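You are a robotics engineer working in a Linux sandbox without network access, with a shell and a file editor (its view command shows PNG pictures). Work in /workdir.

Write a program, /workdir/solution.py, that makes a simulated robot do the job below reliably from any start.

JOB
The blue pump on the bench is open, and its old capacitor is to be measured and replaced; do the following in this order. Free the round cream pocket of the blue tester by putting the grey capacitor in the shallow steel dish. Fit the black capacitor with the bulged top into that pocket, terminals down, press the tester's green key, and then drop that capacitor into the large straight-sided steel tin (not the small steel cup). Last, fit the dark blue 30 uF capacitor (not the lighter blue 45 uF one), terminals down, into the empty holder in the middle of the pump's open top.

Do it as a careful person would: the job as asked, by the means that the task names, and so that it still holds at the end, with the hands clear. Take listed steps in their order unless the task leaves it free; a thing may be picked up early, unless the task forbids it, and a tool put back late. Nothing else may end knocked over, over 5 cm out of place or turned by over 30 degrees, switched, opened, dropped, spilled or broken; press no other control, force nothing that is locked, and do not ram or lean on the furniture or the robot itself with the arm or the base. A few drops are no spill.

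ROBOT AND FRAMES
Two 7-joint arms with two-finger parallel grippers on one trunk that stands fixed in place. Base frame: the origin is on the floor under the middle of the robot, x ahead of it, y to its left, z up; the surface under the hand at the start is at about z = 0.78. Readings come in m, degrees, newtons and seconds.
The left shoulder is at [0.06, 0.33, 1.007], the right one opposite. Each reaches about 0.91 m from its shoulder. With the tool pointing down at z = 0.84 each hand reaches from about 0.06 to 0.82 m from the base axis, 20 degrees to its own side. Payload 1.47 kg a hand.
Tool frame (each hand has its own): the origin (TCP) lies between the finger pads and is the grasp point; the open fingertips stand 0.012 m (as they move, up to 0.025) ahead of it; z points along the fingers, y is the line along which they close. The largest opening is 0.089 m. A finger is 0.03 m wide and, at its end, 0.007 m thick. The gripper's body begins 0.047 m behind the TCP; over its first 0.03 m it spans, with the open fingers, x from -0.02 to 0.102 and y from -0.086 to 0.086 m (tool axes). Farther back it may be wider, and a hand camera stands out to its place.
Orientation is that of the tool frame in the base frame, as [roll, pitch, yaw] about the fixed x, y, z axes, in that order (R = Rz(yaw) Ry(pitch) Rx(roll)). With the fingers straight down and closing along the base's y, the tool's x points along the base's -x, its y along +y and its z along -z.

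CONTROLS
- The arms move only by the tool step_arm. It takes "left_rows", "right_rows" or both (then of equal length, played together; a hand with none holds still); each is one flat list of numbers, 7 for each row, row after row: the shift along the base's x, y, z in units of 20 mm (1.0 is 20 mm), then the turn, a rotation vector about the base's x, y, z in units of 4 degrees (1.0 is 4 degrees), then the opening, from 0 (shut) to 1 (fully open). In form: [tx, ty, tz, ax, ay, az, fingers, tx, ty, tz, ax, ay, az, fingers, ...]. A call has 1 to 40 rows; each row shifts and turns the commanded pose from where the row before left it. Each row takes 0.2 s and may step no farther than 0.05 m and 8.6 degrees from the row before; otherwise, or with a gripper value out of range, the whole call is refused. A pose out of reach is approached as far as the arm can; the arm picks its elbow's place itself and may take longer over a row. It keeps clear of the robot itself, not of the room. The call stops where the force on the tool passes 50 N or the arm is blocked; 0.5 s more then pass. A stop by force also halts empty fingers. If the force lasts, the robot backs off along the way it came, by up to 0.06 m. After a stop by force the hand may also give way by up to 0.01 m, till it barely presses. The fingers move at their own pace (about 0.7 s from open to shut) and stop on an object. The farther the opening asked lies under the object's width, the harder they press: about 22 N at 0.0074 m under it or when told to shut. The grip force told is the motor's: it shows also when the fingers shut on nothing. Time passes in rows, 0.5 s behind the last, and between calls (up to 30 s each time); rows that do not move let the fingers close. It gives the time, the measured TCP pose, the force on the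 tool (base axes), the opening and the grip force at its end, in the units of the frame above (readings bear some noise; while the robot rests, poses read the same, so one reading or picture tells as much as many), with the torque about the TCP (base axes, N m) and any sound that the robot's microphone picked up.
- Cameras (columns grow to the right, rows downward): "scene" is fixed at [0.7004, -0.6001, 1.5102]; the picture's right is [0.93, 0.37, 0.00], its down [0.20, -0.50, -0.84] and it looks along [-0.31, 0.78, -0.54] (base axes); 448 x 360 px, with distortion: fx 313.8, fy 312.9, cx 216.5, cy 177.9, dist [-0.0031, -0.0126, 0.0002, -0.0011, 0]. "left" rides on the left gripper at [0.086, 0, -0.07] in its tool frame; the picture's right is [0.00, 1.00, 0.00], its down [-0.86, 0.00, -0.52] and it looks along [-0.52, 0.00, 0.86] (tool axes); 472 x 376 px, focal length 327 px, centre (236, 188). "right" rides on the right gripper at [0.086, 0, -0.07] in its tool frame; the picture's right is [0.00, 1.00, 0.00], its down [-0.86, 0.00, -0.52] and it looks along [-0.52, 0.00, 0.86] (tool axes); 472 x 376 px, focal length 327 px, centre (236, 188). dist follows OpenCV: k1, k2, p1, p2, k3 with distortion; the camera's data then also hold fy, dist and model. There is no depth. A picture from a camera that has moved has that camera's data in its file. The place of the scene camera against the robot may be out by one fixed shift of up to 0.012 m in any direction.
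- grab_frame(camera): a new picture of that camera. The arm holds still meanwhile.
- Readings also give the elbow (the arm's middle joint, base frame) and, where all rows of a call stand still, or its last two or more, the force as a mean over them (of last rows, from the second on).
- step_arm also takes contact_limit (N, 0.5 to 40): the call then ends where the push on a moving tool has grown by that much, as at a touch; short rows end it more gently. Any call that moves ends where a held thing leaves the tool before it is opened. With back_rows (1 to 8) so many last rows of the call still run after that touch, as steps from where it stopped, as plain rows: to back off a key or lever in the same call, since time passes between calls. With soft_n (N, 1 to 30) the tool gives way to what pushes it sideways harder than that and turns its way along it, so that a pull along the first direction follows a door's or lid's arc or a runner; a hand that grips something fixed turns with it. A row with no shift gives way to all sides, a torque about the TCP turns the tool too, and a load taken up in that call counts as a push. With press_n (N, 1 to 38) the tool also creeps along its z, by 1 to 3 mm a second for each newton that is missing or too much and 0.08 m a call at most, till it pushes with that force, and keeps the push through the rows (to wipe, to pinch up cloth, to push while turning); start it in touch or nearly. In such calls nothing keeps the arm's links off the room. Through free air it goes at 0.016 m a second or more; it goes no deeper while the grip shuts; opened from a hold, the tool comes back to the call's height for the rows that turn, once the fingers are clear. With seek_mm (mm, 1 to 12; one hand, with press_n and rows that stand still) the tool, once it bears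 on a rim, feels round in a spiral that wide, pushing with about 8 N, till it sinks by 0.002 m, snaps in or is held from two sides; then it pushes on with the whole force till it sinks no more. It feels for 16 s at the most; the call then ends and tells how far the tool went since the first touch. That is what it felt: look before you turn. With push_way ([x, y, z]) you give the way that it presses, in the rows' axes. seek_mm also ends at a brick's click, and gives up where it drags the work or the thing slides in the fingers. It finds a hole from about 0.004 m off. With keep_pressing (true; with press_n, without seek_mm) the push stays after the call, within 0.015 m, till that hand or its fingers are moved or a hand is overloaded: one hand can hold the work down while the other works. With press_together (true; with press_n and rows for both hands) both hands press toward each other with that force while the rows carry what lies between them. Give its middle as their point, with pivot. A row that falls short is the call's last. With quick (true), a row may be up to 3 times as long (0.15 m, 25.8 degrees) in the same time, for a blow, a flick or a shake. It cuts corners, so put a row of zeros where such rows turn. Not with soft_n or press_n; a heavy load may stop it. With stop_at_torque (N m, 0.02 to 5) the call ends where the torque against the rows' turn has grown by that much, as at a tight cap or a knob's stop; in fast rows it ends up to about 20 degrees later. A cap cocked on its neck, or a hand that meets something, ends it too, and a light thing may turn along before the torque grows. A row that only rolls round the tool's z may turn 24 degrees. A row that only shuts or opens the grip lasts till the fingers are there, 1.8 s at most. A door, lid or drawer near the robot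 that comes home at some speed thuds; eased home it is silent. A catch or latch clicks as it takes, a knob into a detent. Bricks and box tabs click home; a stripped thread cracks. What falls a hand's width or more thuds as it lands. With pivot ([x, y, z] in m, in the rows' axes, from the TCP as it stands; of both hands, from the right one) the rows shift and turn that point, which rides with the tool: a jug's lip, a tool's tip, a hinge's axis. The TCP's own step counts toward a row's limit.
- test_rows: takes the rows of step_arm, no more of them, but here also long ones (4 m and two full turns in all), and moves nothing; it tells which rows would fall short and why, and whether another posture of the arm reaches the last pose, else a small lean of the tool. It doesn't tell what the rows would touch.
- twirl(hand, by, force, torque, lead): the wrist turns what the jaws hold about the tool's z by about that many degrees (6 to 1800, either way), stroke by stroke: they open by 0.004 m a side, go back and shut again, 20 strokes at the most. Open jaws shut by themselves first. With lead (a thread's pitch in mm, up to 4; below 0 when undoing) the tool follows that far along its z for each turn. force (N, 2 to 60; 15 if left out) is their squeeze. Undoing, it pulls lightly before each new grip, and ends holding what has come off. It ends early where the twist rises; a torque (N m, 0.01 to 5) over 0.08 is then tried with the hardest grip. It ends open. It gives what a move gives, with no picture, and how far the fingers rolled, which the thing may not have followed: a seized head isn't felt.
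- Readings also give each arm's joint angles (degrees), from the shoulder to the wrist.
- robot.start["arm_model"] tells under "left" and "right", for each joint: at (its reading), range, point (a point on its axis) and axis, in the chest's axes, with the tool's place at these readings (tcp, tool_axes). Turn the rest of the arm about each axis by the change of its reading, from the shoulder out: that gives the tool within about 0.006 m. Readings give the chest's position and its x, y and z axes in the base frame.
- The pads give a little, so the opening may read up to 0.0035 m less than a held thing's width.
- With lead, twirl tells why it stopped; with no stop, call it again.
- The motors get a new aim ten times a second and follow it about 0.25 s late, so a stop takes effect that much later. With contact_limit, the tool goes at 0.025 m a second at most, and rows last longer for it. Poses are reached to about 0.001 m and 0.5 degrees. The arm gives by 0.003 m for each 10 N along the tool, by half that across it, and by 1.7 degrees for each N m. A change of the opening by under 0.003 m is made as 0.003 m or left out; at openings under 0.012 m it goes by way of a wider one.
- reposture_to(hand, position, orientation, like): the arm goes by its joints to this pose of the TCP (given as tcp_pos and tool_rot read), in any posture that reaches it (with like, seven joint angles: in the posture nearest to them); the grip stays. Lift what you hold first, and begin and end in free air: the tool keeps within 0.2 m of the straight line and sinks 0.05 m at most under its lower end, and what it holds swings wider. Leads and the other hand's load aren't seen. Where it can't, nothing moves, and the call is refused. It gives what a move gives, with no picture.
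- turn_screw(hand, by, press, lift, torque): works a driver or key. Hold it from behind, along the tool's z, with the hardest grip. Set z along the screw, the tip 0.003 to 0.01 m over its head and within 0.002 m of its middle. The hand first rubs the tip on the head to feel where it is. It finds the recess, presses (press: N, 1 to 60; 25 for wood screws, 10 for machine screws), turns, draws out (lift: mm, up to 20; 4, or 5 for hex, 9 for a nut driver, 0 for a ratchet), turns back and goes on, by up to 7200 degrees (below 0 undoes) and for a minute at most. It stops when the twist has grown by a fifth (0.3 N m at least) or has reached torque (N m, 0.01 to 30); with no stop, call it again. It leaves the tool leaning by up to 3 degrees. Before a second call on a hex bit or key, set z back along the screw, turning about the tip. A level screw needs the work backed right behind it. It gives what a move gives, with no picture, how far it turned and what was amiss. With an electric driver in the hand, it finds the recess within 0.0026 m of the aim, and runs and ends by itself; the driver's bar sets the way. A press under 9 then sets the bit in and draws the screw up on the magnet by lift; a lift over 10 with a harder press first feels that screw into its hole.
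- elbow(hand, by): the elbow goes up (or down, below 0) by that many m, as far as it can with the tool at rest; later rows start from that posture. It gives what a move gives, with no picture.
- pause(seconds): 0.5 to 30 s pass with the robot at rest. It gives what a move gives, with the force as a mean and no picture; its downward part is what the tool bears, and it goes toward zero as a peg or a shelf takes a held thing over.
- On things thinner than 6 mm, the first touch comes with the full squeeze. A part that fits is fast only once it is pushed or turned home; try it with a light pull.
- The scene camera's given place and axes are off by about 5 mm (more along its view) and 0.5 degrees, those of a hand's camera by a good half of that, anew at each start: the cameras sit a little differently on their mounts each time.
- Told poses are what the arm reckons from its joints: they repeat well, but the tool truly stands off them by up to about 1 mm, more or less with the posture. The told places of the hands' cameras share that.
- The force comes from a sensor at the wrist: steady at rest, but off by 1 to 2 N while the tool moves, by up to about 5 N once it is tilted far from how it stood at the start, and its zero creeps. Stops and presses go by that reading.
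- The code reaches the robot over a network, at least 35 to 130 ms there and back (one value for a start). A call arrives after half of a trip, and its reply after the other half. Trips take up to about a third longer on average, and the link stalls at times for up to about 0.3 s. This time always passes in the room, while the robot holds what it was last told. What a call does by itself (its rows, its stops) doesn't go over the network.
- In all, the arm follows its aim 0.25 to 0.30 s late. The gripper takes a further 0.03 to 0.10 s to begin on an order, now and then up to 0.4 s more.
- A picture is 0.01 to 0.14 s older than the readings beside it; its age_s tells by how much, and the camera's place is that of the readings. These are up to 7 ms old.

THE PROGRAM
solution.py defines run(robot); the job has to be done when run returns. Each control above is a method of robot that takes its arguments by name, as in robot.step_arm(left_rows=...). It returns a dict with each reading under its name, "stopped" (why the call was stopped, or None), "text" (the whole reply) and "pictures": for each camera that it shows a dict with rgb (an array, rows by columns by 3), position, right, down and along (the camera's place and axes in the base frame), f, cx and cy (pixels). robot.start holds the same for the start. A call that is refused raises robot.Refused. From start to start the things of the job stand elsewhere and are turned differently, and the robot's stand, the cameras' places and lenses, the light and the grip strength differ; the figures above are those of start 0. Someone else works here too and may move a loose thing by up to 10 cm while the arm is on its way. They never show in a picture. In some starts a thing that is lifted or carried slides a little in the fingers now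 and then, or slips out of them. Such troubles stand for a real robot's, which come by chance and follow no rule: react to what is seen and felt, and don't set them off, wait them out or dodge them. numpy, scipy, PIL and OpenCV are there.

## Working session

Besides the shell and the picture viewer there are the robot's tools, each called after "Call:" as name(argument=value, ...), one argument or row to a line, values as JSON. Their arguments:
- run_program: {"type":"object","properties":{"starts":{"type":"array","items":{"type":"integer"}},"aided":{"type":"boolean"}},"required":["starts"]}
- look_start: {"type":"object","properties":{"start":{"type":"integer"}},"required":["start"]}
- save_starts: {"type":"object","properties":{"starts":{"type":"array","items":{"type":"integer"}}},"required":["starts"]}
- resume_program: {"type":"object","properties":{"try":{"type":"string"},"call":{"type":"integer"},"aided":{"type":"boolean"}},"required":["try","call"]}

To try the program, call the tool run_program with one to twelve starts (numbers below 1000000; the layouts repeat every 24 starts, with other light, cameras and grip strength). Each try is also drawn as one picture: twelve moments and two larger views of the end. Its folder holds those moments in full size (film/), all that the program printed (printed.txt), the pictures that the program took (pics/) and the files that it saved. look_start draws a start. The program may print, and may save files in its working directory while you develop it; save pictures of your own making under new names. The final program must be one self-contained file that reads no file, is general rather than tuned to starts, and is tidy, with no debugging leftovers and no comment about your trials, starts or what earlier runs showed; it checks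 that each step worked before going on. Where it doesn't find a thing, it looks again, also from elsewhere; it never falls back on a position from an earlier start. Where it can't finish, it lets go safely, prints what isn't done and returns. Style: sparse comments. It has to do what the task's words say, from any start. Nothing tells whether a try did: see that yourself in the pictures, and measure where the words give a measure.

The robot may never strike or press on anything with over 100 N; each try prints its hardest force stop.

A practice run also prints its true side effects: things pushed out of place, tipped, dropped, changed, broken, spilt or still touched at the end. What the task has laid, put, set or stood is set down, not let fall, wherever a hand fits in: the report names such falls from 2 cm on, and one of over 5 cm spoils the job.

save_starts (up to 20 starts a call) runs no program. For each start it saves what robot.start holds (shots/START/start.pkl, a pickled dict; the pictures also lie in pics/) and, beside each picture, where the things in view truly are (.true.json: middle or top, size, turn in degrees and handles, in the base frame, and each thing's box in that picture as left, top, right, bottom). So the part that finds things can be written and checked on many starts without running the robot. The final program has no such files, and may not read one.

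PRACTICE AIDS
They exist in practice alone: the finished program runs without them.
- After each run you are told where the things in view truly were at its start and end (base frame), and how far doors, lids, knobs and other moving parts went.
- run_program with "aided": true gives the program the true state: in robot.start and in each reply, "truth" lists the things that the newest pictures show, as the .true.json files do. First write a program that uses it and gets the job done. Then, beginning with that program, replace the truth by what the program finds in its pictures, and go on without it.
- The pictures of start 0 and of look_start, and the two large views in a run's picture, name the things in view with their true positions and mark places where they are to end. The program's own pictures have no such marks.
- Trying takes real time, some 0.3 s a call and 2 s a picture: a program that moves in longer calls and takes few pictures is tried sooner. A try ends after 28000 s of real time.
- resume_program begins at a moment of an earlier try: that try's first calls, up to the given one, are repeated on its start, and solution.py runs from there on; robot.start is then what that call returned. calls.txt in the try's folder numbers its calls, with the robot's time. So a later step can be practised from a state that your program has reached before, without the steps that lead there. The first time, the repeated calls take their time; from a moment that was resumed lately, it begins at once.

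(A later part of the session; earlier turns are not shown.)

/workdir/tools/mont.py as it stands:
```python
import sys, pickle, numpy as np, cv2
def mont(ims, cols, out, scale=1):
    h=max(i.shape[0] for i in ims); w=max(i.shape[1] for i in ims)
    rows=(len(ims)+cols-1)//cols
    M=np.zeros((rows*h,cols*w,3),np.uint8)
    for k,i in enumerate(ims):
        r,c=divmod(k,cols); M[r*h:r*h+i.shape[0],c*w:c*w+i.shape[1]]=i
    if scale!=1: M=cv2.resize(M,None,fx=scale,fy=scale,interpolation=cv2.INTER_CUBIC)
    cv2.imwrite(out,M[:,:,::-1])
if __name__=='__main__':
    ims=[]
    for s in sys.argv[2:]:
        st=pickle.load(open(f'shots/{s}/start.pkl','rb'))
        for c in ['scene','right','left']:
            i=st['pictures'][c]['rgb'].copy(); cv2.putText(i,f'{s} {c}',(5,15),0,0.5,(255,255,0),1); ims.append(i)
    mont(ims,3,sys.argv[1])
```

View /workdir/v/m0.png

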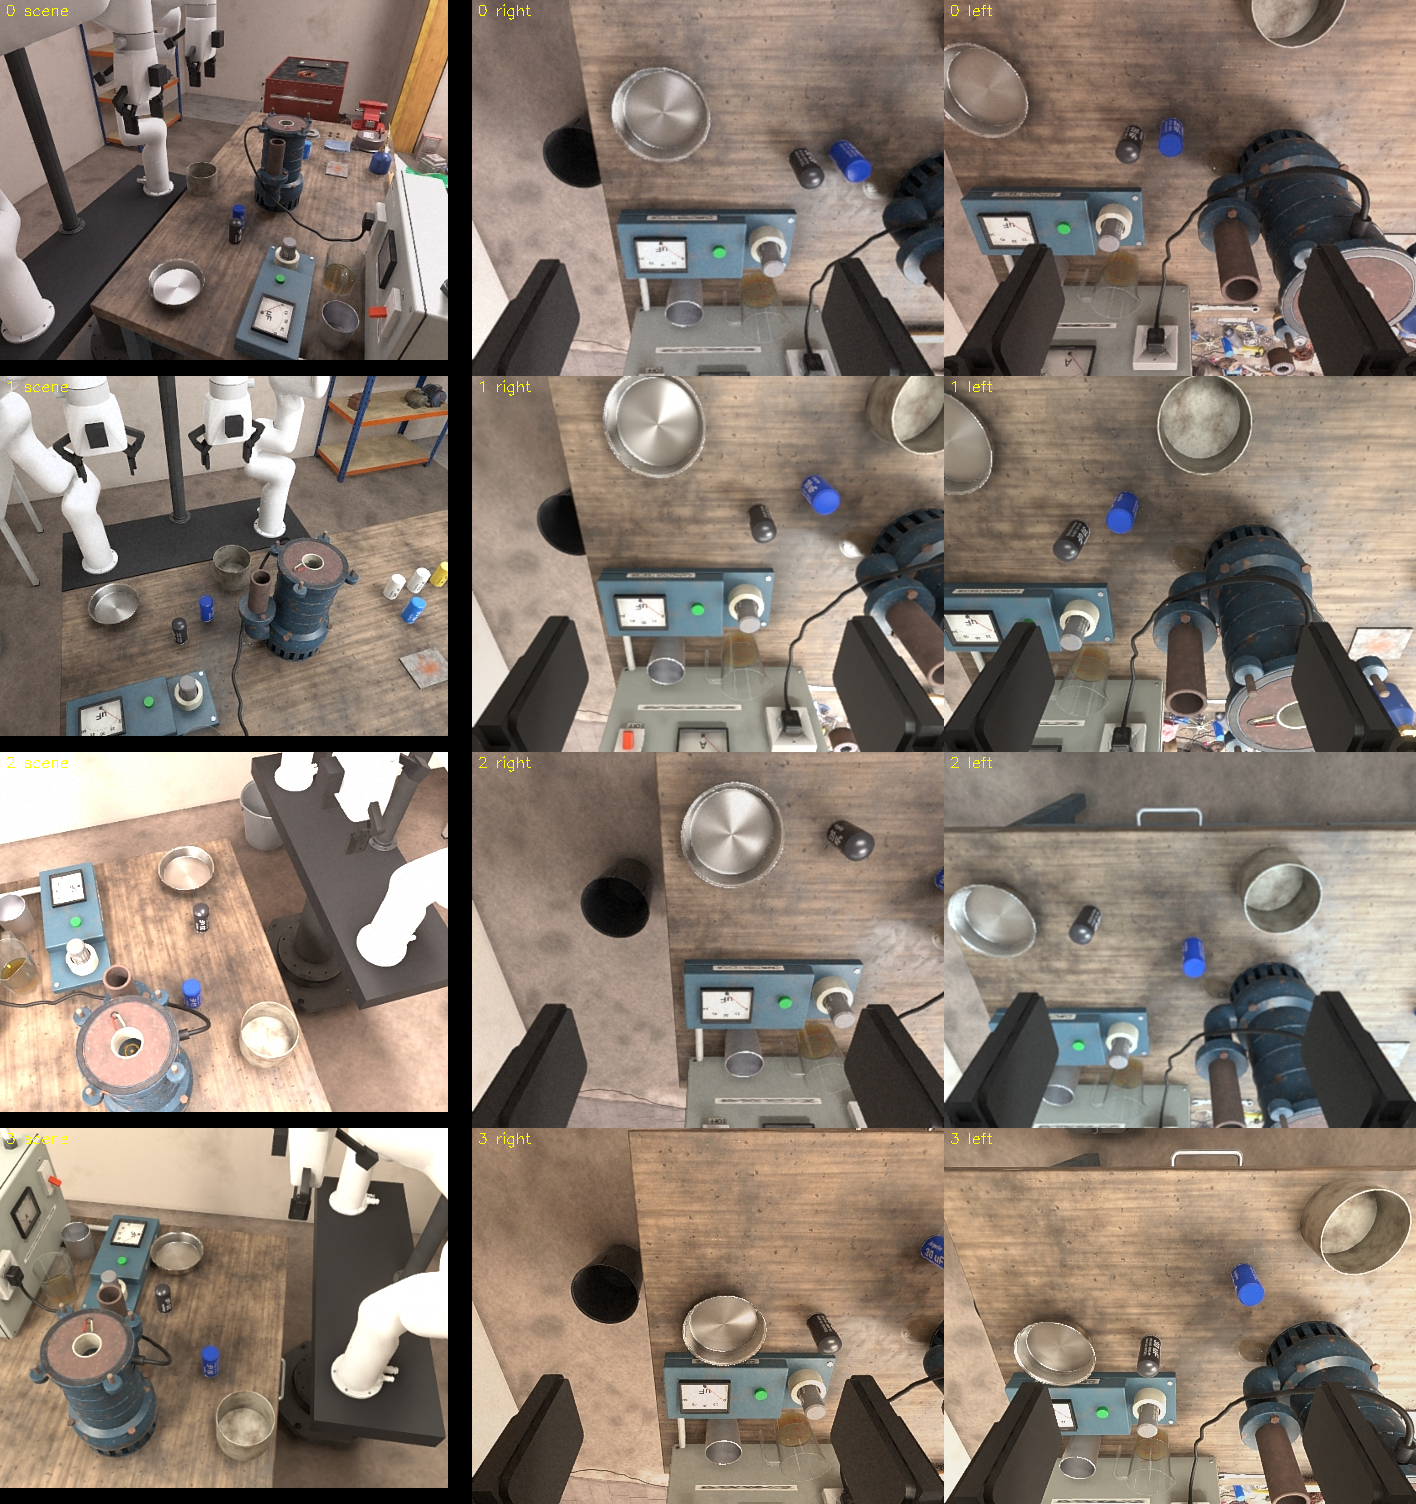

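View /workdir/v/m1.png

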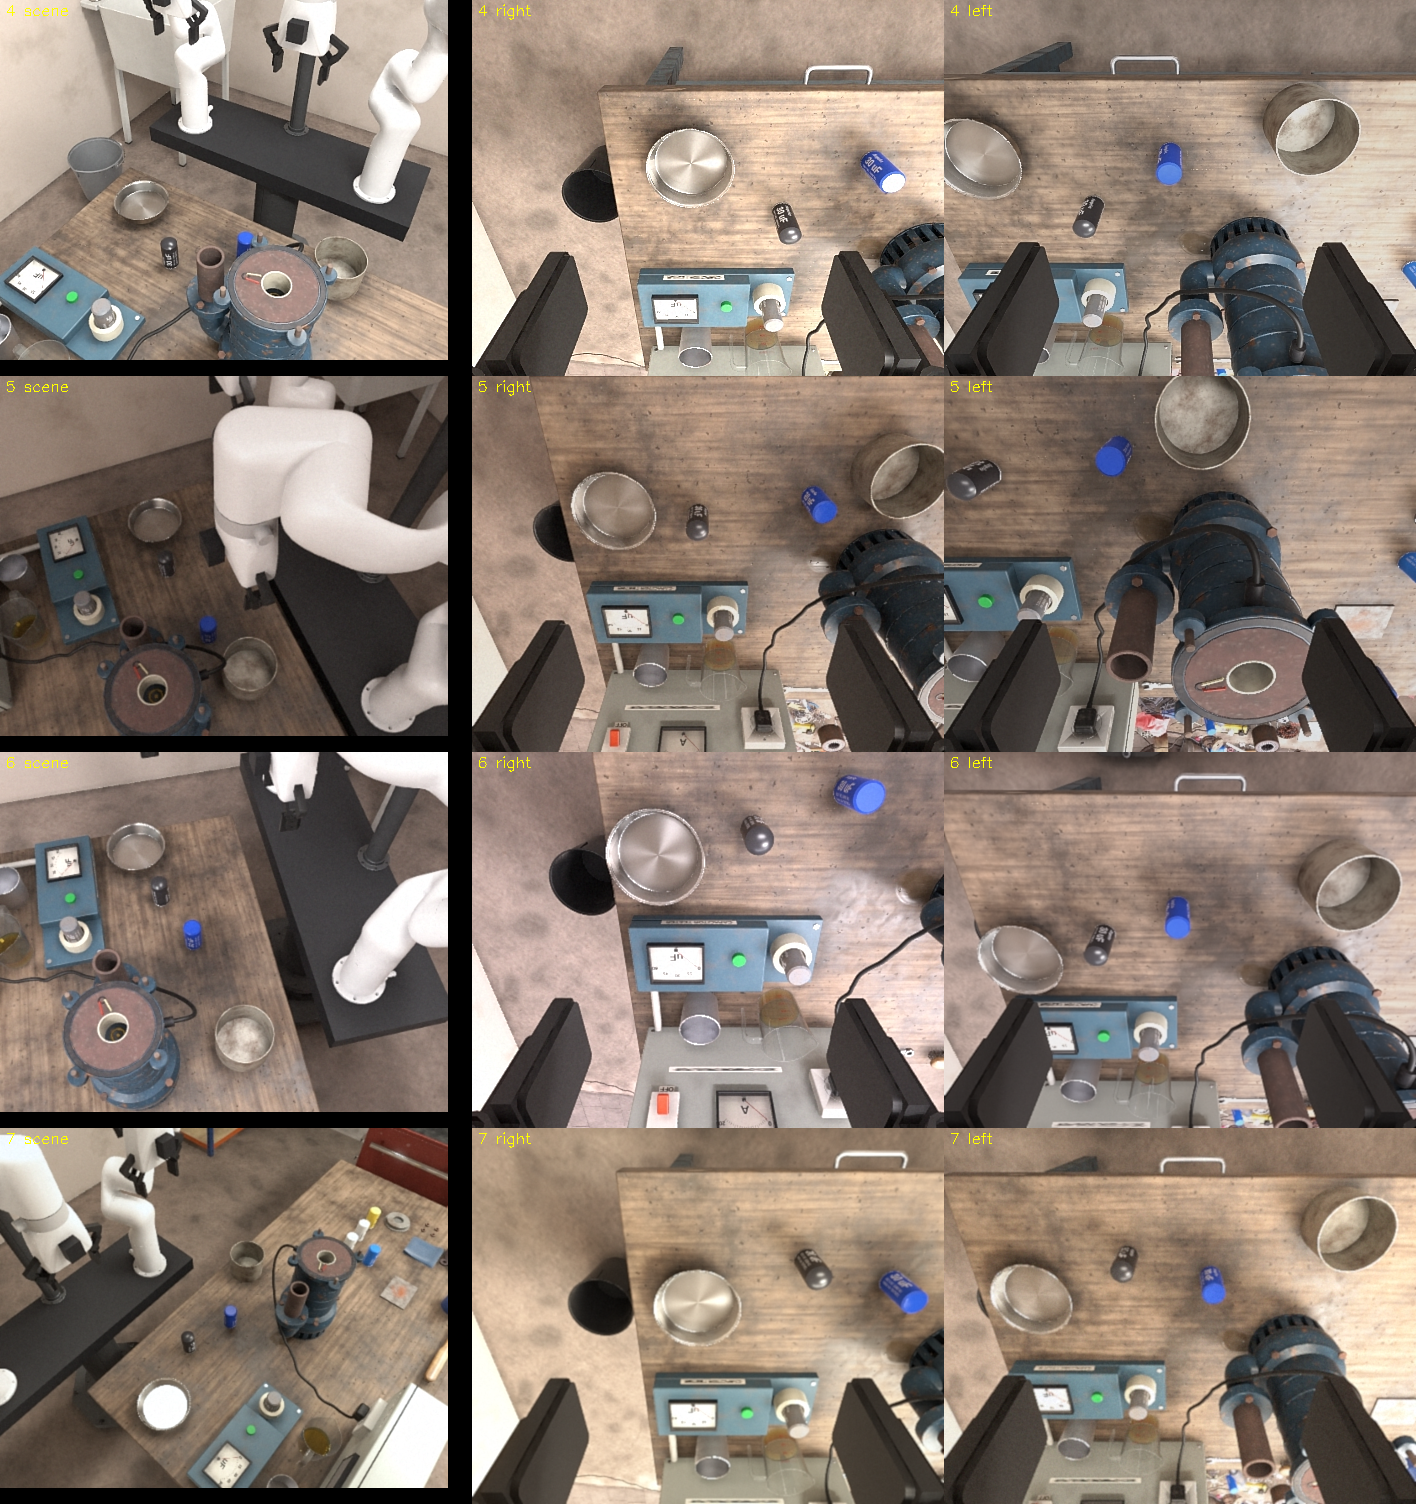

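```bash
cd /workdir; python3 tools/mont.py v/m2.png 13 16 21 22; python3 tools/mont.py v/m3.png 11 15 20 9
```

```text
(no output)
```

View /workdir/v/m2.png

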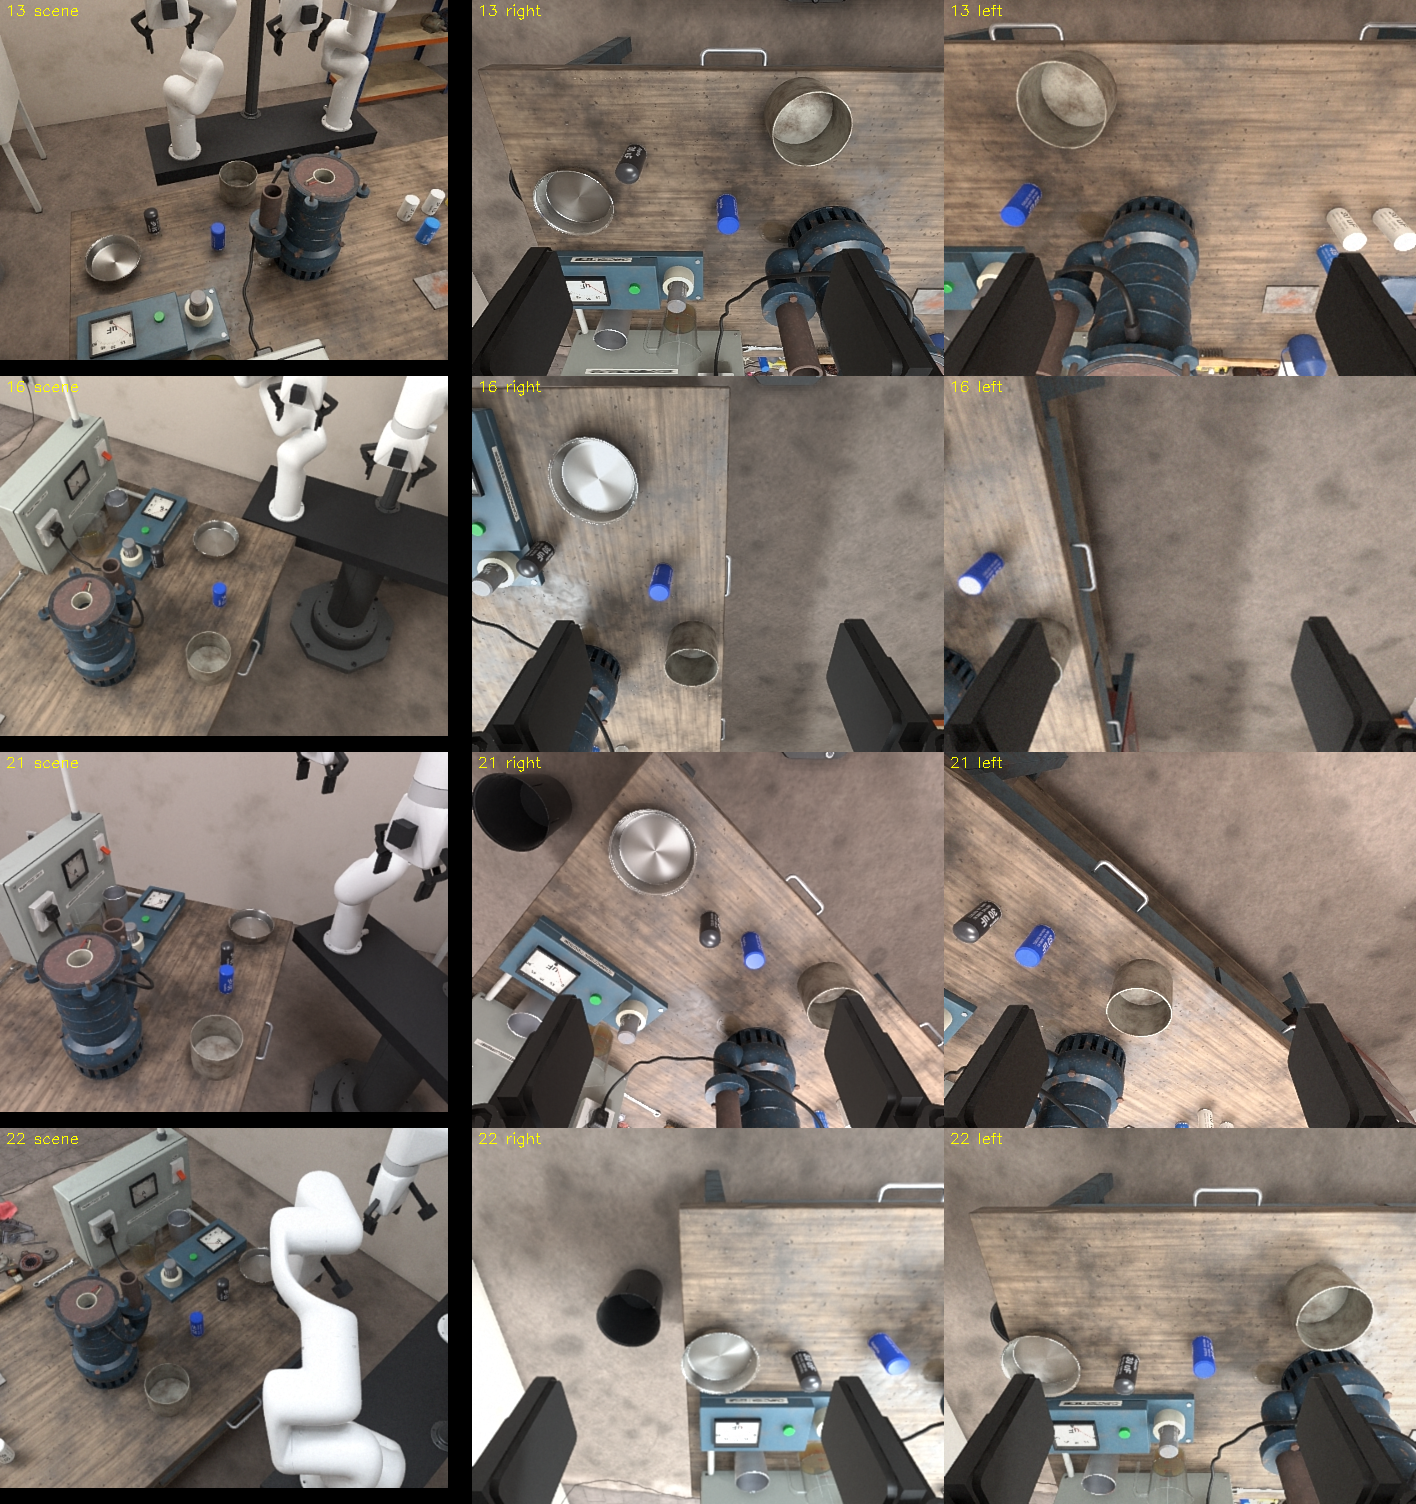

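```bash
cd /workdir; cat > tools/kin.py <<'E'
import numpy as np
from scipy.spatial.transform import Rotation as Rot
UP=np.array([0,0,1.])
def skew(a): return np.array([[0,-a[2],a[1]],[a[2],0,-a[0]],[-a[1],a[0],0]])
class Kin:
    def __init__(s,start,hand):
        m=start['arm_model'][hand]
        C=np.array(start['chest axes']).T; c=np.array(start['chest position'])
        s.q0=np.radians(m['at']); s.lim=np.radians(m['range'])
        s.pt=np.array(m['point'])@C.T+c; s.ax=np.array(m['axis'])@C.T; s.ax/=np.linalg.norm(s.ax,axis=1)[:,None]
        s.tcp=C@np.array(m['tcp'])+c; s.R=Rot.from_matrix(C@np.array(m['tool_axes']).T).as_matrix()
        s.K=[skew(a) for a in s.ax]
    def fk(s,q):
        q=np.atleast_2d(q); n=len(q)
        R=np.tile(np.eye(3),(n,1,1)); t=np.zeros((n,3)); P=np.zeros((n,7,3)); A=np.zeros((n,7,3))
        for j in range(7):
            P[:,j]=R@s.pt[j]+t; A[:,j]=R@s.ax[j]
            d=(q[:,j]-s.q0[j])[:,None,None]
            R=R@(np.eye(3)+np.sin(d)*s.K[j]+(1-np.cos(d))*(s.K[j]@s.K[j]))
            t=P[:,j]-R@s.pt[j]
        return R@s.tcp+t,R@s.R,P,A
    def ik(s,p,R,q,iters=60,rest=None):
        p=np.atleast_2d(p); R=R.reshape(-1,3,3); q=np.broadcast_to(q,(len(p),7)).copy()
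        for k in range(iters):
            pp,RR,P,A=s.fk(q)
            e=np.c_[p-pp,0.3*Rot.from_matrix(R@RR.transpose(0,2,1)).as_rotvec()]
            J=np.concatenate([np.cross(A,pp[:,None]-P),0.3*A],2).transpose(0,2,1)
            Ji=J.transpose(0,2,1)@np.linalg.inv(J@J.transpose(0,2,1)+2e-4*np.eye(6))
            dq=(Ji@e[...,None])[...,0]
            if rest is not None and k<iters-10:
                z=0.2*(rest-q); dq+=z-(Ji@(J@z[...,None]))[...,0]
            dq*=np.minimum(1,0.3/np.maximum(1e-9,np.abs(dq).max(1)))[:,None]
            q=np.clip(q+dq,s.lim[:,0]+0.05,s.lim[:,1]-0.05)
        return q,np.linalg.norm(e,axis=1)
def tool(yaw,tilt):
    y,t=np.radians(yaw),np.radians(tilt)
    o=np.array([np.cos(y),np.sin(y),0]); z=np.sin(t)*o-np.cos(t)*UP; x=np.cos(t)*o+np.sin(t)*UP
    return np.c_[x,np.cross(z,x),z]
E
python3 - <<'E'
import sys,pickle,json; sys.path.insert(0,'tools')
from kin import *
np.set_printoptions(precision=3,suppress=True)
s0=pickle.load(open('shots/0/start.pkl','rb'))
for h in ['left','right']:
    k=Kin(s0,h)
    p,R,P,A=k.fk(np.zeros(7)); print(p,R,P,A,sep='\n')
    for s in [2,8,16]:
        st=pickle.load(open(f'shots/{s}/start.pkl','rb'))
        p,R,_,_=k.fk(np.radians(st[h+'_joint angles'])); print(p-st[h+'_tcp_pos'],Rot.from_matrix(R).as_euler('xyz',degrees=True))
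for s in range(24):
    T={}
    for c in ['scene','right','left']:
        for t in json.load(open(f'shots/{s}/pics/000_{c}.true.json'))['things']: T[t['name']]=t
    pk=np.array(T['pocket of the capacitor tester']['top'][:2]); ky=np.array(T['green test key']['centre'][:2])
    v=(pk-ky)/np.linalg.norm(pk-ky); u=np.array([v[1],-v[0]])
    ho=pk-0.1*u+0.325*v
    pts={'pocket':pk,'key':ky,'holder':ho}
    for n,m in [('dish','nut dish'),('tin','scrap tin'),('black','bulged capacitor'),('blue','new dark blue thirty microfarad capacitor')]: pts[n]=np.array(T[m]['centre'][:2])
    print(s,' '.join(f"{n} {np.linalg.norm(p-[.06,.33]):.2f}/{np.linalg.norm(p-[.06,-.33]):.2f}" for n,p in pts.items()),'|',' '.join(f"({(pts[n]-pk)@u:.2f},{(pts[n]-pk)@v:.2f})" for n in ['dish','tin','black','blue']),{t.get('tilt') for t in T.values()})
E
```

```text
[[-0.041  0.33   1.889]]
[[[-1. -0. -0.]
  [ 0. -1. -0.]
  [-0. -0.  1.]]]
[[[ 0.06   0.33   1.007]
  [ 0.06   0.33   1.007]
  [ 0.06   0.33   1.3  ]
  [ 0.113  0.33   1.3  ]
  [ 0.035  0.33   1.643]
  [ 0.035  0.33   1.643]
  [-0.041  0.33   1.74 ]]]
[[[ 0.  0. -1.]
  [ 0.  1.  0.]
  [-0. -0. -1.]
  [ 0.  1. -0.]
  [-0. -0. -1.]
  [ 0.  1.  0.]
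  [ 0.  0. -1.]]]
[[-0. -0.  0.]] [[-179.832   -0.007 -179.971]]
[[-0. -0.  0.]] [[179.996   0.045 179.974]]
[[ 0.    -0.001  0.   ]] [[-179.884    0.015  179.917]]
[[-0.041 -0.33   1.889]]
[[[-1. -0.  0.]
  [ 0. -1. -0.]
  [ 0. -0.  1.]]]
[[[ 0.06  -0.33   1.007]
  [ 0.06  -0.33   1.007]
  [ 0.06  -0.33   1.3  ]
  [ 0.112 -0.33   1.3  ]
  [ 0.035 -0.33   1.643]
  [ 0.035 -0.33   1.643]
  [-0.041 -0.33   1.74 ]]]
[[[ 0.  0.  1.]
  [ 0.  1.  0.]
  [ 0. -0.  1.]
  [ 0.  1. -0.]
  [ 0.  0.  1.]
  [ 0.  1.  0.]
  [ 0. -0.  1.]]]
[[-0.  0.  0.]] [[179.992   0.041 179.958]]
[[-0.001  0.     0.   ]] [[-179.977   -0.032 -179.967]]
[[-0. -0.  0.]] [[-179.92    -0.007 -179.937]]
0 pocket 0.65/0.71 key 0.69/0.66 holder 0.49/0.87 dish 0.56/0.39 tin 0.20/0.70 black 0.47/0.61 blue 0.43/0.65 | (-0.26,-0.19) (-0.39,0.28) (-0.17,0.05) (-0.19,0.12) {0, None}
1 pocket 0.75/0.62 key 0.81/0.60 holder 0.51/0.71 dish 0.67/0.27 tin 0.33/0.48 black 0.61/0.47 blue 0.51/0.47 | (-0.33,-0.15) (-0.36,0.23) (-0.18,0.02) (-0.23,0.11) {0, None}
2 pocket 0.75/0.92 key 0.77/0.87 holder 0.67/1.08 dish 0.54/0.56 tin 0.42/0.92 black 0.47/0.67 blue 0.51/0.87 | (-0.30,-0.20) (-0.36,0.29) (-0.30,-0.04) (-0.23,0.16) {0, None}
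3 pocket 0.65/0.84 key 0.67/0.78 holder 0.58/1.02 dish 0.58/0.63 tin 0.33/0.90 black 0.52/0.75 blue 0.36/0.80 | (-0.14,-0.17) (-0.38,0.32) (-0.14,0.01) (-0.28,0.17) {0, None}
4 pocket 0.87/0.84 key 0.91/0.81 holder 0.69/0.93 dish 0.70/0.48 tin 0.40/0.78 black 0.67/0.65 blue 0.51/0.65 | (-0.33,-0.16) (-0.39,0.38) (-0.22,0.01) (-0.33,0.16) {0, None}
5 pocket 0.75/0.62 key 0.81/0.60 holder 0.51/0.71 dish 0.76/0.36 tin 0.34/0.56 black 0.63/0.40 blue 0.45/0.49 | (-0.23,-0.20) (-0.30,0.29) (-0.22,-0.05) (-0.25,0.16) {0, None}
6 pocket 0.68/0.78 key 0.71/0.73 holder 0.55/0.94 dish 0.64/0.51 tin 0.33/0.83 black 0.52/0.56 blue 0.40/0.62 | (-0.17,-0.23) (-0.33,0.32) (-0.21,-0.08) (-0.27,0.06) {0, None}
7 pocket 0.71/0.85 key 0.74/0.80 holder 0.61/1.01 dish 0.58/0.55 tin 0.37/0.91 black 0.42/0.62 blue 0.42/0.77 | (-0.23,-0.19) (-0.38,0.36) (-0.31,-0.01) (-0.27,0.15) {0, None}
8 pocket 0.65/0.84 key 0.67/0.78 holder 0.58/1.02 dish 0.56/0.65 tin 0.34/0.93 black 0.45/0.72 blue 0.36/0.78 | (-0.14,-0.13) (-0.39,0.35) (-0.20,0.03) (-0.28,0.14) {0, None}
9 pocket 0.69/0.66 key 0.75/0.62 holder 0.49/0.79 dish 0.69/0.48 tin 0.29/0.72 black 0.59/0.54 blue 0.50/0.58 | (-0.14,-0.15) (-0.30,0.36) (-0.14,-0.01) (-0.16,0.10) {0, None}
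10 pocket 0.69/0.66 key 0.75/0.62 holder 0.49/0.79 dish 0.62/0.38 tin 0.29/0.59 black 0.49/0.50 blue 0.40/0.46 | (-0.24,-0.15) (-0.33,0.24) (-0.22,0.04) (-0.32,0.08) {0, None}
11 pocket 0.89/0.64 key 0.96/0.64 holder 0.61/0.65 dish 0.88/0.46 tin 0.41/0.55 black 0.74/0.40 blue 0.60/0.44 | (-0.19,-0.15) (-0.30,0.38) (-0.25,-0.01) (-0.25,0.16) {0, None}
12 pocket 0.76/0.69 key 0.82/0.66 holder 0.55/0.79 dish 0.78/0.51 tin 0.34/0.57 black 0.56/0.54 blue 0.47/0.47 | (-0.14,-0.18) (-0.34,0.24) (-0.20,0.07) (-0.30,0.09) {0, None}
13 pocket 1.03/0.70 key 1.10/0.72 holder 0.74/0.63 dish 1.07/0.56 tin 0.63/0.33 black 0.92/0.43 blue 0.83/0.50 | (-0.21,-0.19) (-0.38,0.22) (-0.30,-0.07) (-0.19,0.10) {0, None}
14 pocket 0.69/0.66 key 0.75/0.62 holder 0.49/0.79 dish 0.72/0.46 tin 0.28/0.55 black 0.63/0.51 blue 0.43/0.47 | (-0.14,-0.19) (-0.36,0.21) (-0.13,-0.07) (-0.28,0.07) {0, None}
15 pocket 0.85/0.65 key 0.92/0.64 holder 0.59/0.68 dish 0.89/0.42 tin 0.44/0.48 black 0.82/0.52 blue 0.69/0.43 | (-0.25,-0.24) (-0.32,0.26) (-0.12,-0.07) (-0.22,0.01) {0, None}
16 pocket 1.13/0.59 key 1.09/0.52 holder 1.21/0.83 dish 0.86/0.32 tin 0.95/0.68 black 1.04/0.52 blue 0.86/0.49 | (-0.22,-0.17) (-0.37,0.23) (-0.08,-0.03) (-0.32,0.03) {0, None}
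17 pocket 0.71/0.73 key 0.76/0.69 holder 0.54/0.86 dish 0.72/0.52 tin 0.30/0.72 black 0.52/0.61 blue 0.39/0.53 | (-0.14,-0.20) (-0.34,0.31) (-0.19,0.06) (-0.32,0.08) {0, None}
18 pocket 0.69/0.66 key 0.75/0.62 holder 0.49/0.79 dish 0.73/0.45 tin 0.32/0.59 black 0.57/0.54 blue 0.47/0.51 | (-0.15,-0.21) (-0.30,0.22) (-0.14,0.01) (-0.23,0.06) {0, None}
19 pocket 0.79/0.67 key 0.85/0.65 holder 0.56/0.75 dish 0.82/0.45 tin 0.36/0.51 black 0.69/0.50 blue 0.52/0.42 | (-0.19,-0.22) (-0.36,0.23) (-0.16,-0.03) (-0.30,0.06) {0, None}
20 pocket 0.89/0.64 key 0.96/0.64 holder 0.61/0.65 dish 0.89/0.45 tin 0.45/0.38 black 0.81/0.52 blue 0.57/0.47 | (-0.20,-0.16) (-0.39,0.25) (-0.12,-0.00) (-0.24,0.21) {0, None}
21 pocket 1.10/0.70 key 1.12/0.66 holder 1.00/0.82 dish 0.85/0.32 tin 0.74/0.63 black 0.82/0.43 blue 0.78/0.47 | (-0.32,-0.21) (-0.36,0.27) (-0.29,-0.04) (-0.32,0.05) {0, None}
22 pocket 0.75/0.92 key 0.77/0.87 holder 0.67/1.08 dish 0.68/0.65 tin 0.46/0.92 black 0.62/0.75 blue 0.55/0.82 | (-0.17,-0.24) (-0.30,0.27) (-0.16,-0.08) (-0.20,0.07) {0, None}
23 pocket 0.76/0.69 key 0.82/0.66 holder 0.55/0.79 dish 0.74/0.44 tin 0.34/0.57 black 0.52/0.47 blue 0.54/0.58 | (-0.21,-0.18) (-0.35,0.25) (-0.28,0.05) (-0.19,0.12) {0, None}
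```

```bash
cd /workdir; cat tools/kin.py > solution.py; cat >> solution.py <<'E'

import os, time, pickle
def eul(R): return Rot.from_matrix(R).as_euler('xyz',degrees=True).tolist()
def run(robot):
    print(os.getcwd(), os.listdir('.'), os.path.exists('/workdir/tools'))
    print([a for a in dir(robot) if not a.startswith('_')])
    K={h:Kin(robot.start,h) for h in ('left','right')}
    sg={'left':-1,'right':1}
    shots=[]
    def show(r):
        print({k:v for k,v in r.items() if k not in('pictures','text','truth')}); print(r['text']); print(list(r.get('pictures',{})))
    def go(h,p,yaw,tilt,pic=True):
        p=np.array(p,float); k=K[h]
        head=np.arctan2(p[1]-k.pt[0][1],p[0]-k.pt[0][0])
        rest=np.array([sg[h]*head,0.2,0,1.4,0,0.8,0])
        q,e=k.ik(p,tool(yaw,tilt),rest,rest=rest)
        print('plan',np.degrees(q).round(1),e)
        t=time.time()
        try:
            r=robot.reposture_to(hand=h,position=p.tolist(),orientation=eul(tool(yaw,tilt)),like=np.degrees(q[0]).tolist())
        except robot.Refused as ex:
            print('REFUSED',ex); return
        print(r['time_s'],r['stopped'],r[h+'_tcp_pos'],r[h+'_tool_rot'],r[h+'_joint angles'],r[h+'_wrist_force'],time.time()-t)
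        if pic:
            g=robot.grab_frame(camera=h); shots.append(g)
        return r
    r=robot.test_rows(left_rows=[5,0,0,0,0,0,1]); show(r)
    r=robot.test_rows(left_rows=[5,0,0,0,0,0,1,25,0,0,0,0,0,1]); show(r)
    r=robot.step_arm(right_rows=[0,-2,0,0,0,0,1]*6); show(r)
    r=go('right',[0.3,-0.45,1.25],-20,30); show(r)
    r=go('left',[0.36,0.25,1.28],-15,31)
    go('left',[0.45,0.36,1.25],0,31)
    go('left',[0.51,0.39,1.2],0,31)
    go('left',[0.50,0.36,1.18],30,45)
    go('left',[0.40,0.25,1.28],-15,31,False)
    go('left',[0.35,0.12,1.1],-30,31)
    go('left',[0.25,0.3,1.1],-60,0)
    go('left',[0.3,0.3,1.28],-10,20,False)
    go('right',[0.5,-0.1,1.15],30,31)
    go('right',[0.6,0.03,1.0],35,31)
    go('right',[0.62,0.045,0.93],35,31)
    go('right',[0.5,-0.05,1.0],35,60)
    go('right',[0.42,0.08,0.95],45,31)
    go('right',[0.37,-0.14,0.95],35,31)
    go('right',[0.4,-0.1,1.2],35,80)
    shots.append(robot.grab_frame(camera='left'))
    g=robot.grab_frame(camera='scene'); shots.append(g); show(g)
    pickle.dump(shots,open('shots.pkl','wb'))
E
```

```text
(no output)
```

Call:
run_program(
  starts=[0],
  aided=true,
)

```text
start 0: the program ran to its end; ended at 34 s after 35 calls; force stops 0; side effects: none; picture: runs/003_start0/film.png
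truly, at the start (base frame, m): grey used capacitor middle [0.65, 0.065, 0.843], turned -90.0 degrees; nut dish middle [0.393, -0.124, 0.801], turned -157.0 degrees; bulged capacitor middle [0.477, 0.111, 0.825], turned -15.0 degrees; pocket of the capacitor tester top [0.65, 0.065, 0.801], turned -90.0 degrees; green test key middle [0.65, -0.03, 0.836], slid to -0.0 (shut 0.0, open 0.004); scrap tin middle [0.257, 0.345, 0.825], turned 114.0 degrees; new dark blue thirty microfarad capacitor middle [0.464, 0.181, 0.822], turned 154.0 degrees; blue pump cord middle [0.596, 0.241, 0.923]; blue submersible pump middle [0.548, 0.351, 0.947], turned -90.0 degrees
truly, at the end (base frame, m): grey used capacitor middle [0.65, 0.065, 0.843], turned -90.0 degrees; nut dish middle [0.393, -0.124, 0.801], turned -157.0 degrees; bulged capacitor middle [0.477, 0.111, 0.825], turned -15.0 degrees; pocket of the capacitor tester top [0.65, 0.065, 0.801], turned -90.0 degrees; green test key middle [0.65, -0.03, 0.836], slid to -0.0 (shut 0.0, open 0.004); scrap tin middle [0.257, 0.345, 0.825], turned 114.0 degrees; new dark blue thirty microfarad capacitor middle [0.464, 0.181, 0.822], turned 154.0 degrees; blue submersible pump middle [0.548, 0.351, 0.947], turned -90.0 degrees
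truly, parts that move: green test key slides from 0 (shut) to 4 (open) mm: -0 at the start, -0 to -0 on the way, -0 at the end; orange breaker lever turns from -32 (shut) to 32 (open) degrees: -32 at the start, -32 to -32 on the way, -32 at the end
 -15.8  44.4  37.4]] [2.34114137e-16]
13.6 None [0.5, 0.3589, 1.1794] [-179.8, -44.9, 30.0] [-17.5, -35.7, 17.2, 131.0, -15.9, 44.7, 37.7] [-0.3, -0.2, 0.5] 1.8073678016662598
plan [[ 13.8 -38.7  -0.7 109.9   0.5  77.8  -1.8]] [2.42098741e-16]
15.2 None [0.3998, 0.2493, 1.2801] [-179.9, -31.0, -15.1] [13.3, -38.7, -0.3, 109.9, 0.7, 77.8, -2.0] [-0.1, 0.2, 0.1] 1.7153141498565674
plan [[ 33.9 -48.3   3.  145.8  -1.5  51.6   7.1]] [2.94188555e-16]
16.8 None [0.3493, 0.1201, 1.0995] [-180.0, -30.9, -30.0] [33.2, -48.3, 3.6, 145.8, -0.7, 51.7, 6.6] [-0.3, -0.1, 0.6] 1.602736234664917
plan [[ 22.6 -55.7  -6.5 136.2  -5.5  99.3 -42. ]] [2.627272e-16]
18.6 None [0.2494, 0.3001, 1.1005] [180.0, -0.1, -59.9] [22.7, -55.9, -6.6, 136.2, -5.5, 99.4, -41.9] [0.0, -0.4, 0.4] 1.8283662796020508
plan [[  8.  -45.7  -0.8 106.1   0.3  99.7  -2.6]] [2.38612737e-16]
20.2 None [0.3, 0.3002, 1.2803] [180.0, -20.1, -9.9] [7.5, -45.7, -0.7, 106.0, 0.6, 99.7, -2.8] [-0.7, 0.1, 0.4] 1.8370306491851807
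plan [[ 28.3 -19.   -1.  118.3   1.5  49.8  -3.4]] [5.26984108e-16]
22.9 None [0.4999, -0.1006, 1.15] [-180.0, -31.1, 30.0] [27.1, -19.2, -0.2, 118.5, 2.0, 49.7, -3.9] [-0.1, 0.4, -0.5] 2.856950283050537
plan [[ 33.   14.1   0.6 106.2   1.3  28.7  -2.4]] [7.85980788e-16]
24.5 None [0.5995, 0.0297, 0.9999] [179.8, -31.0, 35.1] [30.2, 14.0, 3.6, 106.4, -0.4, 28.7, -1.3] [0.2, 0.2, 0.0] 1.8361694812774658
plan [[ 32.8  23.6   1.  104.8   0.9  20.6  -2.1]] [6.81636285e-16]
26.4 None [0.6202, 0.0451, 0.9307] [179.8, -31.0, 35.1] [33.1, 23.5, 0.7, 104.8, 0.7, 20.7, -1.9] [0.0, 0.6, -0.5] 2.1569981575012207
plan [[ 33.4  -6.1  -5.1 153.3 -12.  -27.5   6.8]] [7.84598364e-13]
28.2 None [0.5002, -0.0504, 1.0004] [179.7, -60.2, 35.4] [27.0, -6.1, 0.7, 153.3, -13.9, -27.8, 8.5] [0.3, 1.2, -1.0] 2.145509958267212
plan [[ 4.860e+01 -3.000e-01  1.000e-01  1.334e+02 -6.800e+00  1.610e+01
   9.700e+00]] [1.17398975e-15]
30.0 None [0.42, 0.0805, 0.9504] [179.8, -31.1, 45.1] [42.5, -0.3, 6.1, 133.4, -7.4, 15.9, 10.2] [-0.1, 0.6, -0.5] 1.8626229763031006
plan [[ 33.4 -40.3  -3.  166.9   0.9  22.5  -5.1]] [3.23694629e-16]
31.6 None [0.3696, -0.1402, 0.9507] [179.9, -31.0, 35.2] [33.4, -40.5, -3.0, 166.8, 0.7, 22.8, -5.1] [0.0, 0.8, -0.4] 1.8412609100341797
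plan [[ 35.8 -49.9  -2.  163.8  -1.  -13.9  -0.6]] [7.99391251e-16]
34.1 None [0.4002, -0.0995, 1.1991] [179.4, -79.8, 35.8] [36.6, -49.9, -1.8, 163.8, 2.1, -13.8, -3.4] [1.0, 2.1, -1.2] 2.6004459857940674
{'stopped': None, 'taken': ''}
taken
['scene']
```

```bash
cd /workdir; ls -R runs/003_start0 | head -60; head -c 7000 runs/003_start0/printed.txt; cat runs/003_start0/calls.txt | head -8
```

```text
runs/003_start0:
calls.txt
film
film.png
pics
printed.txt
shots.pkl
solution.py

runs/003_start0/film:
00_0s.png
01_6s.png
02_6s.png
03_12s.png
04_17s.png
05_23s.png
06_23s.png
07_28s.png
08_34s.png
09_34s.png
10_34s.png
11_34s.png

runs/003_start0/pics:
000_left.json
000_left.png
000_right.json
000_right.png
000_scene.json
000_scene.png
006_right.json
006_right.png
008_left.json
008_left.png
010_left.json
010_left.png
013_left.json
013_left.png
015_left.json
015_left.png
019_left.json
019_left.png
021_left.json
021_left.png
025_right.json
025_right.png
027_right.json
027_right.png
029_right.json
029_right.png
032_right.json
032_right.png
034_right.json
034_right.png
036_right.json
036_right.png
039_right.json
039_right.png
040_left.json
040_left.png
/workdir/runs/003_start0 ['.link', 'solution.py', 'printed.txt', 'pics'] True
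['Refused', 'start']
{'stopped': None, 'every row is in reach': ''}
every row is in reach
[]
{'stopped': None, 'left hand would fall short': 'row 2 (row 2: the arm is stretched; short by 0.421 m and 0.0 degrees; no clear posture reaches the last pose from here)'}
left hand would fall short: row 2 (row 2: the arm is stretched; short by 0.421 m and 0.0 degrees; no clear posture reaches the last pose from here)
[]
{'stopped': None, 'time_s': 1.9, 'left_tcp_pos': [0.3389, 0.1959, 1.27], 'left_tool_rot': [-180.0, 0.0, -180.0], 'left_wrist_force': [0.0, 0.1, -0.1], 'left_torque': [-0.01, -0.01, 0.0], 'left_opening': 0.0887, 'left_grip_force': 0.1, 'left_joint angles': [51.1, -19.8, -16.5, 83.4, -6.1, 115.5, -147.1], 'left_elbow': [0.039, 0.38, 1.3001], 'right_tcp_pos': [0.3152, -0.2995, 1.2403], 'right_tool_rot': [179.8, 0.1, 180.0], 'right_wrist_force': [0.0, 0.3, 0.4], 'right_torque': [-0.05, 0.0, -0.01], 'right_opening': 0.0887, 'right_grip_force': 0.0, 'right_joint angles': [35.5, -33.2, -14.9, 98.6, -8.6, 113.4, -160.5], 'right_elbow': [-0.028, -0.4089, 1.2799], "right joints allow a turn about the tool's z of": [360.0, -90.0], 'chest position': [-0.0001, -0.0001, 1.0071], 'chest axes': [[1.0, 0.0, 0.0], [0.0, 1.0, -0.0001], [0.0, 0.0001, 1.0]]}
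time_s: 1.9
left_tcp_pos: [0.3389, 0.1959, 1.27]
left_tool_rot: [-180.0, 0.0, -180.0]
left_wrist_force: [0.0, 0.1, -0.1]
left_torque: [-0.01, -0.01, 0.0]
left_opening: 0.0887
left_grip_force: 0.1
left_joint angles: [51.1, -19.8, -16.5, 83.4, -6.1, 115.5, -147.1]
left_elbow: [0.039, 0.38, 1.3001]
right_tcp_pos: [0.3152, -0.2995, 1.2403]
right_tool_rot: [179.8, 0.1, 180.0]
right_wrist_force: [0.0, 0.3, 0.4]
right_torque: [-0.05, 0.0, -0.01]
right_opening: 0.0887
right_grip_force: 0.0
right_joint angles: [35.5, -33.2, -14.9, 98.6, -8.6, 113.4, -160.5]
right_elbow: [-0.028, -0.4089, 1.2799]
right joints allow a turn about the tool's z of: [360.0, -90.0]
chest position: [-0.0001, -0.0001, 1.0071]
chest axes: [[1.0, 0.0, 0.0], [0.0, 1.0, -0.0001], [0.0, 0.0001, 1.0]]
[]
plan [[-24.4 -54.   -2.4 121.1   1.2  83.   -6.2]] [4.08910741e-16]
5.7 None [0.3001, -0.4499, 1.2497] [179.7, -29.9, -19.9] [-24.4, -54.0, -2.3, 121.2, 1.0, 83.0, -6.1] [0.3, 0.3, -0.6] 4.301936149597168
{'stopped': None, 'time_s': 5.7, 'left_tcp_pos': [0.3389, 0.1958, 1.27], 'left_tool_rot': [-180.0, 0.0, -180.0], 'left_wrist_force': [-0.2, 0.1, 0.4], 'left_torque': [-0.01, -0.04, 0.0], 'left_opening': 0.0887, 'left_grip_force': 0.1, 'left_joint angles': [51.1, -19.8, -16.5, 83.4, -6.2, 115.6, -147.1], 'left_elbow': [0.039, 0.38, 1.3001], 'right_tcp_pos': [0.3001, -0.4499, 1.2497], 'right_tool_rot': [179.7, -29.9, -19.9], 'right_wrist_force': [0.3, 0.3, -0.6], 'right_torque': [-0.05, 0.01, -0.02], 'right_opening': 0.0887, 'right_grip_force': 0.0, 'right_joint angles': [-24.4, -54.0, -2.3, 121.2, 1.0, 83.0, -6.1], 'right_elbow': [-0.129, -0.247, 1.222], 'chest position': [-0.0001, -0.0001, 1.0071], 'chest axes': [[1.0, 0.0, 0.0], [0.0, 1.0, 0.0], [0.0, 0.0, 1.0]]}
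time_s: 5.7
left_tcp_pos: [0.3389, 0.1958, 1.27]
left_tool_rot: [-180.0, 0.0, -180.0]
left_wrist_force: [-0.2, 0.1, 0.4]
left_torque: [-0.01, -0.04, 0.0]
left_opening: 0.0887
left_grip_force: 0.1
left_joint angles: [51.1, -19.8, -16.5, 83.4, -6.2, 115.6, -147.1]
left_elbow: [0.039, 0.38, 1.3001]
right_tcp_pos: [0.3001, -0.4499, 1.2497]
right_tool_rot: [179.7, -29.9, -19.9]
right_wrist_force: [0.3, 0.3, -0.6]
right_torque: [-0.05, 0.01, -0.02]
right_opening: 0.0887
right_grip_force: 0.0
right_joint angles: [-24.4, -54.0, -2.3, 121.2, 1.0, 83.0, -6.1]
right_elbow: [-0.129, -0.247, 1.222]
chest position: [-0.0001, -0.0001, 1.0071]
chest axes: [[1.0, 0.0, 0.0], [0.0, 1.0, 0.0], [0.0, 0.0, 1.0]]
[]
plan [[ 1.490e+01 -4.500e+01 -0.000e+00  1.128e+02  0.000e+00  8.110e+01
  -1.000e-01]] [4.06609807e-16]
9.4 None [0.3598, 0.2501, 1.2797] [180.0, -30.8, -15.0] [14.3, -44.8, 0.2, 112.6, 0.5, 81.4, -0.4] [0.0, -0.3, 0.4] 3.6382222175598145
plan [[ -3.  -34.2  -1.9 112.8   1.5  70.5  -5. ]] [3.07201362e-16]
10.7 None [0.4503, 0.3602, 1.2491] [-180.0, -30.8, 0.0] [-2.7, -34.1, -2.1, 112.7, 1.3, 70.6, -4.7] [0.0, -0.1, -0.1] 1.3056128025054932
plan [[ -5.4 -25.7  -3.3 115.3   3.5  59.6  -9.7]] [3.33222432e-16]
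11.8 None [0.5104, 0.3903, 1.1992] [-180.0, -30.9, 0.0] [-5.1, -25.6, -3.5, 115.3, 3.4, 59.7, -9.6] [-0.1, 0.0, -0.3] 1.1380302906036377
plan [[-17.4 -35.8  16.9 131.1 -15.8  44.4  37.4]] [2.34114137e-16]
13.6 None [0.5, 0.3589, 1.1794] [-179.8, -44.9, 30.0] [-17.5, -35.7, 17.2, 131.0, -15.9, 44.7, 37.7] [-0.3, -0.2, 0.5] 1.8073678016662598
plan [[ 13.8 -38.7  -0.7 109.9   0.5  77.8  -1.8]] [2.42098741e-16]
15.2 None [0.3998, 0.2493, 1.2801] [-179.9, -31.0, -15.1] [13.3, -38.7, -0.3, 109.9, 0.7, 77.8, -2.0] [-0.1, 0.2, 0.1] 1.7153141498565674
plan [[ 33.9 -48.3   3.  145.8  -1.5  51.6   7.1]] [2.94188555e-16]
16.8 None [0.3493, 0.1201, 1.0995] [-180.0, -30.9, -30.0] [33.2, -48.3, 3.6, 145.8, -0.7, 51.7, 6.6] [-0.3, -0.1, 0.6] 1.602736234664917
plan [[ 22.6 -55.7  -6.5 136.2  -5.5  99.3 -42. ]] [2.627272e-16]
18.6 None [0.2494, 0.3001, 1.1005] [180.0, -0.1, -59.9] [22.7, -55.9, -6.6, 136.2, -5.5, 99.4, -41.9] [0.0, -0.4, 0.4] 1.8283662796020508
plan [[  8.  -45.7  -0.8 106.1   0.3  99.7  -2.6]] [2.38612737e-16]
20.2 None [0.3, 0.3002, 1.2803] [180.0, -20.1, -9.9] [7.5, -45.7, -0.7, 106.0, 0.6, 99.7, -2.8] [-0.7, 0.1, 0.4] 1.8370306491851807
plan [[ 28.3 -19.   -1.  118.3   1.5  49.8  -3.4]] [5.26984108e-16]
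22.9 None [0.4999, -0.1006, 1.15] [-180.0, -31.1, 30.0] [27.1, -19.2, -0.2, 118.5, 2.0, 49.7, -3.9] [-0.1, 0.4, -0.5] 2.856950283050537
plan [[ 33.   14.1   0.6 106.2   1.3  28.7  -2.4]] [7.85980788e-16]
24.5 None [0.5995, 0.0297, 0.9999] [179.8, -31.0, 35.1] [30.2, 14.0, 3.6, 106.4, -0.4, 28.7, -1.3] [0.2, 0.2, 0.0] 1.8361694812774658
plan [[ 32.8  23.6   1.  104.8   0.9  20.6  -2.1]] [6.81636285e-16]
26.4 None [0.6202, 0.0451, 0.9307] [179.8, -31.0, 35.1] [33.1, 23.5, 0.7, 104.8, 0.7, 20.7, -1.9] [0.0, 0.6, -0.5] 2.1569981575012207
plan [[ 33.4  -6.1  -5.1 153.3 -12.  -27.5   6.8]] [7.84598364e-13]
28.2 None [0.5002, -0.0504, 1.0004] [179.7, -60.2, 35.4] [27.0, -6.1, 0.7, 153.3, -13.9, -27.8, 8.5] [0.3, 1.2, -1.0] 2.145509958267212
plan [[ 4.860e+01 -3.000e-01  1.000e-01  1.334e+02 -6.800e+00  1.610e+01
   9.700e+00]] [1.17398975e-15]
30.0 None [0.42, 0.0805, 0.9504] [179.8, -31.1, 45.1] [42.5, -0.3, 6.1, 133.4, -7.4, 15.9, 10.2] [-0.1, 0.6, -0.5] 1.8626229763031006
plan [[ 33.4 -40.3  -3.  166.9   0.9  22.5  -5.1]] [3.23694629e-16]
31.6 None [0.3696, -0.1402, 0.9507] [179.9, -31.0, 35.2] [33.4, -40.5, -3.0, 166.8, 0.7, 22.8, -5.1] [0.0, 0.8, -0.4] 1.8412609100341797
plan [[ 35.8 -49.9  -2.  163.8  -1.  -13.9  -0.6]] [7.99391251e-16]
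34.1 None [0.4002, -0.0995, 1.1991] [179.4, -79.8, 35.8] [36.6, -49.9, -1.8, 163.8, 2.1, -13.8, -3.4] [1.0, 2.1, -1.2] 2.6004459857940674
{'stopped': None, 'taken': ''}
taken
['scene']
1 0.1 s test_rows
2 0.1 s test_rows
3 1.9 s step_arm
4 5.7 s reposture_to
5 5.8 s grab_frame
6 9.4 s reposture_to
7 9.5 s grab_frame
8 10.7 s reposture_to
```

```bash
cd /workdir; python3 - <<'E'
import sys,pickle,cv2; sys.path.insert(0,'tools')
from mont import mont
S=pickle.load(open('runs/003_start0/shots.pkl','rb'))
ims=[]
for k,g in enumerate(S):
    (c,p),=g['pictures'].items(); i=p['rgb'].copy(); cv2.putText(i,f'{k} {c}',(5,15),0,0.5,(255,255,0),1); ims.append(i)
print(len(ims),S[3].keys())
mont(ims,4,'v/e.png')
E
```

```text
16 dict_keys(['stopped', 'text', 'taken', 'truth', 'pictures'])
```

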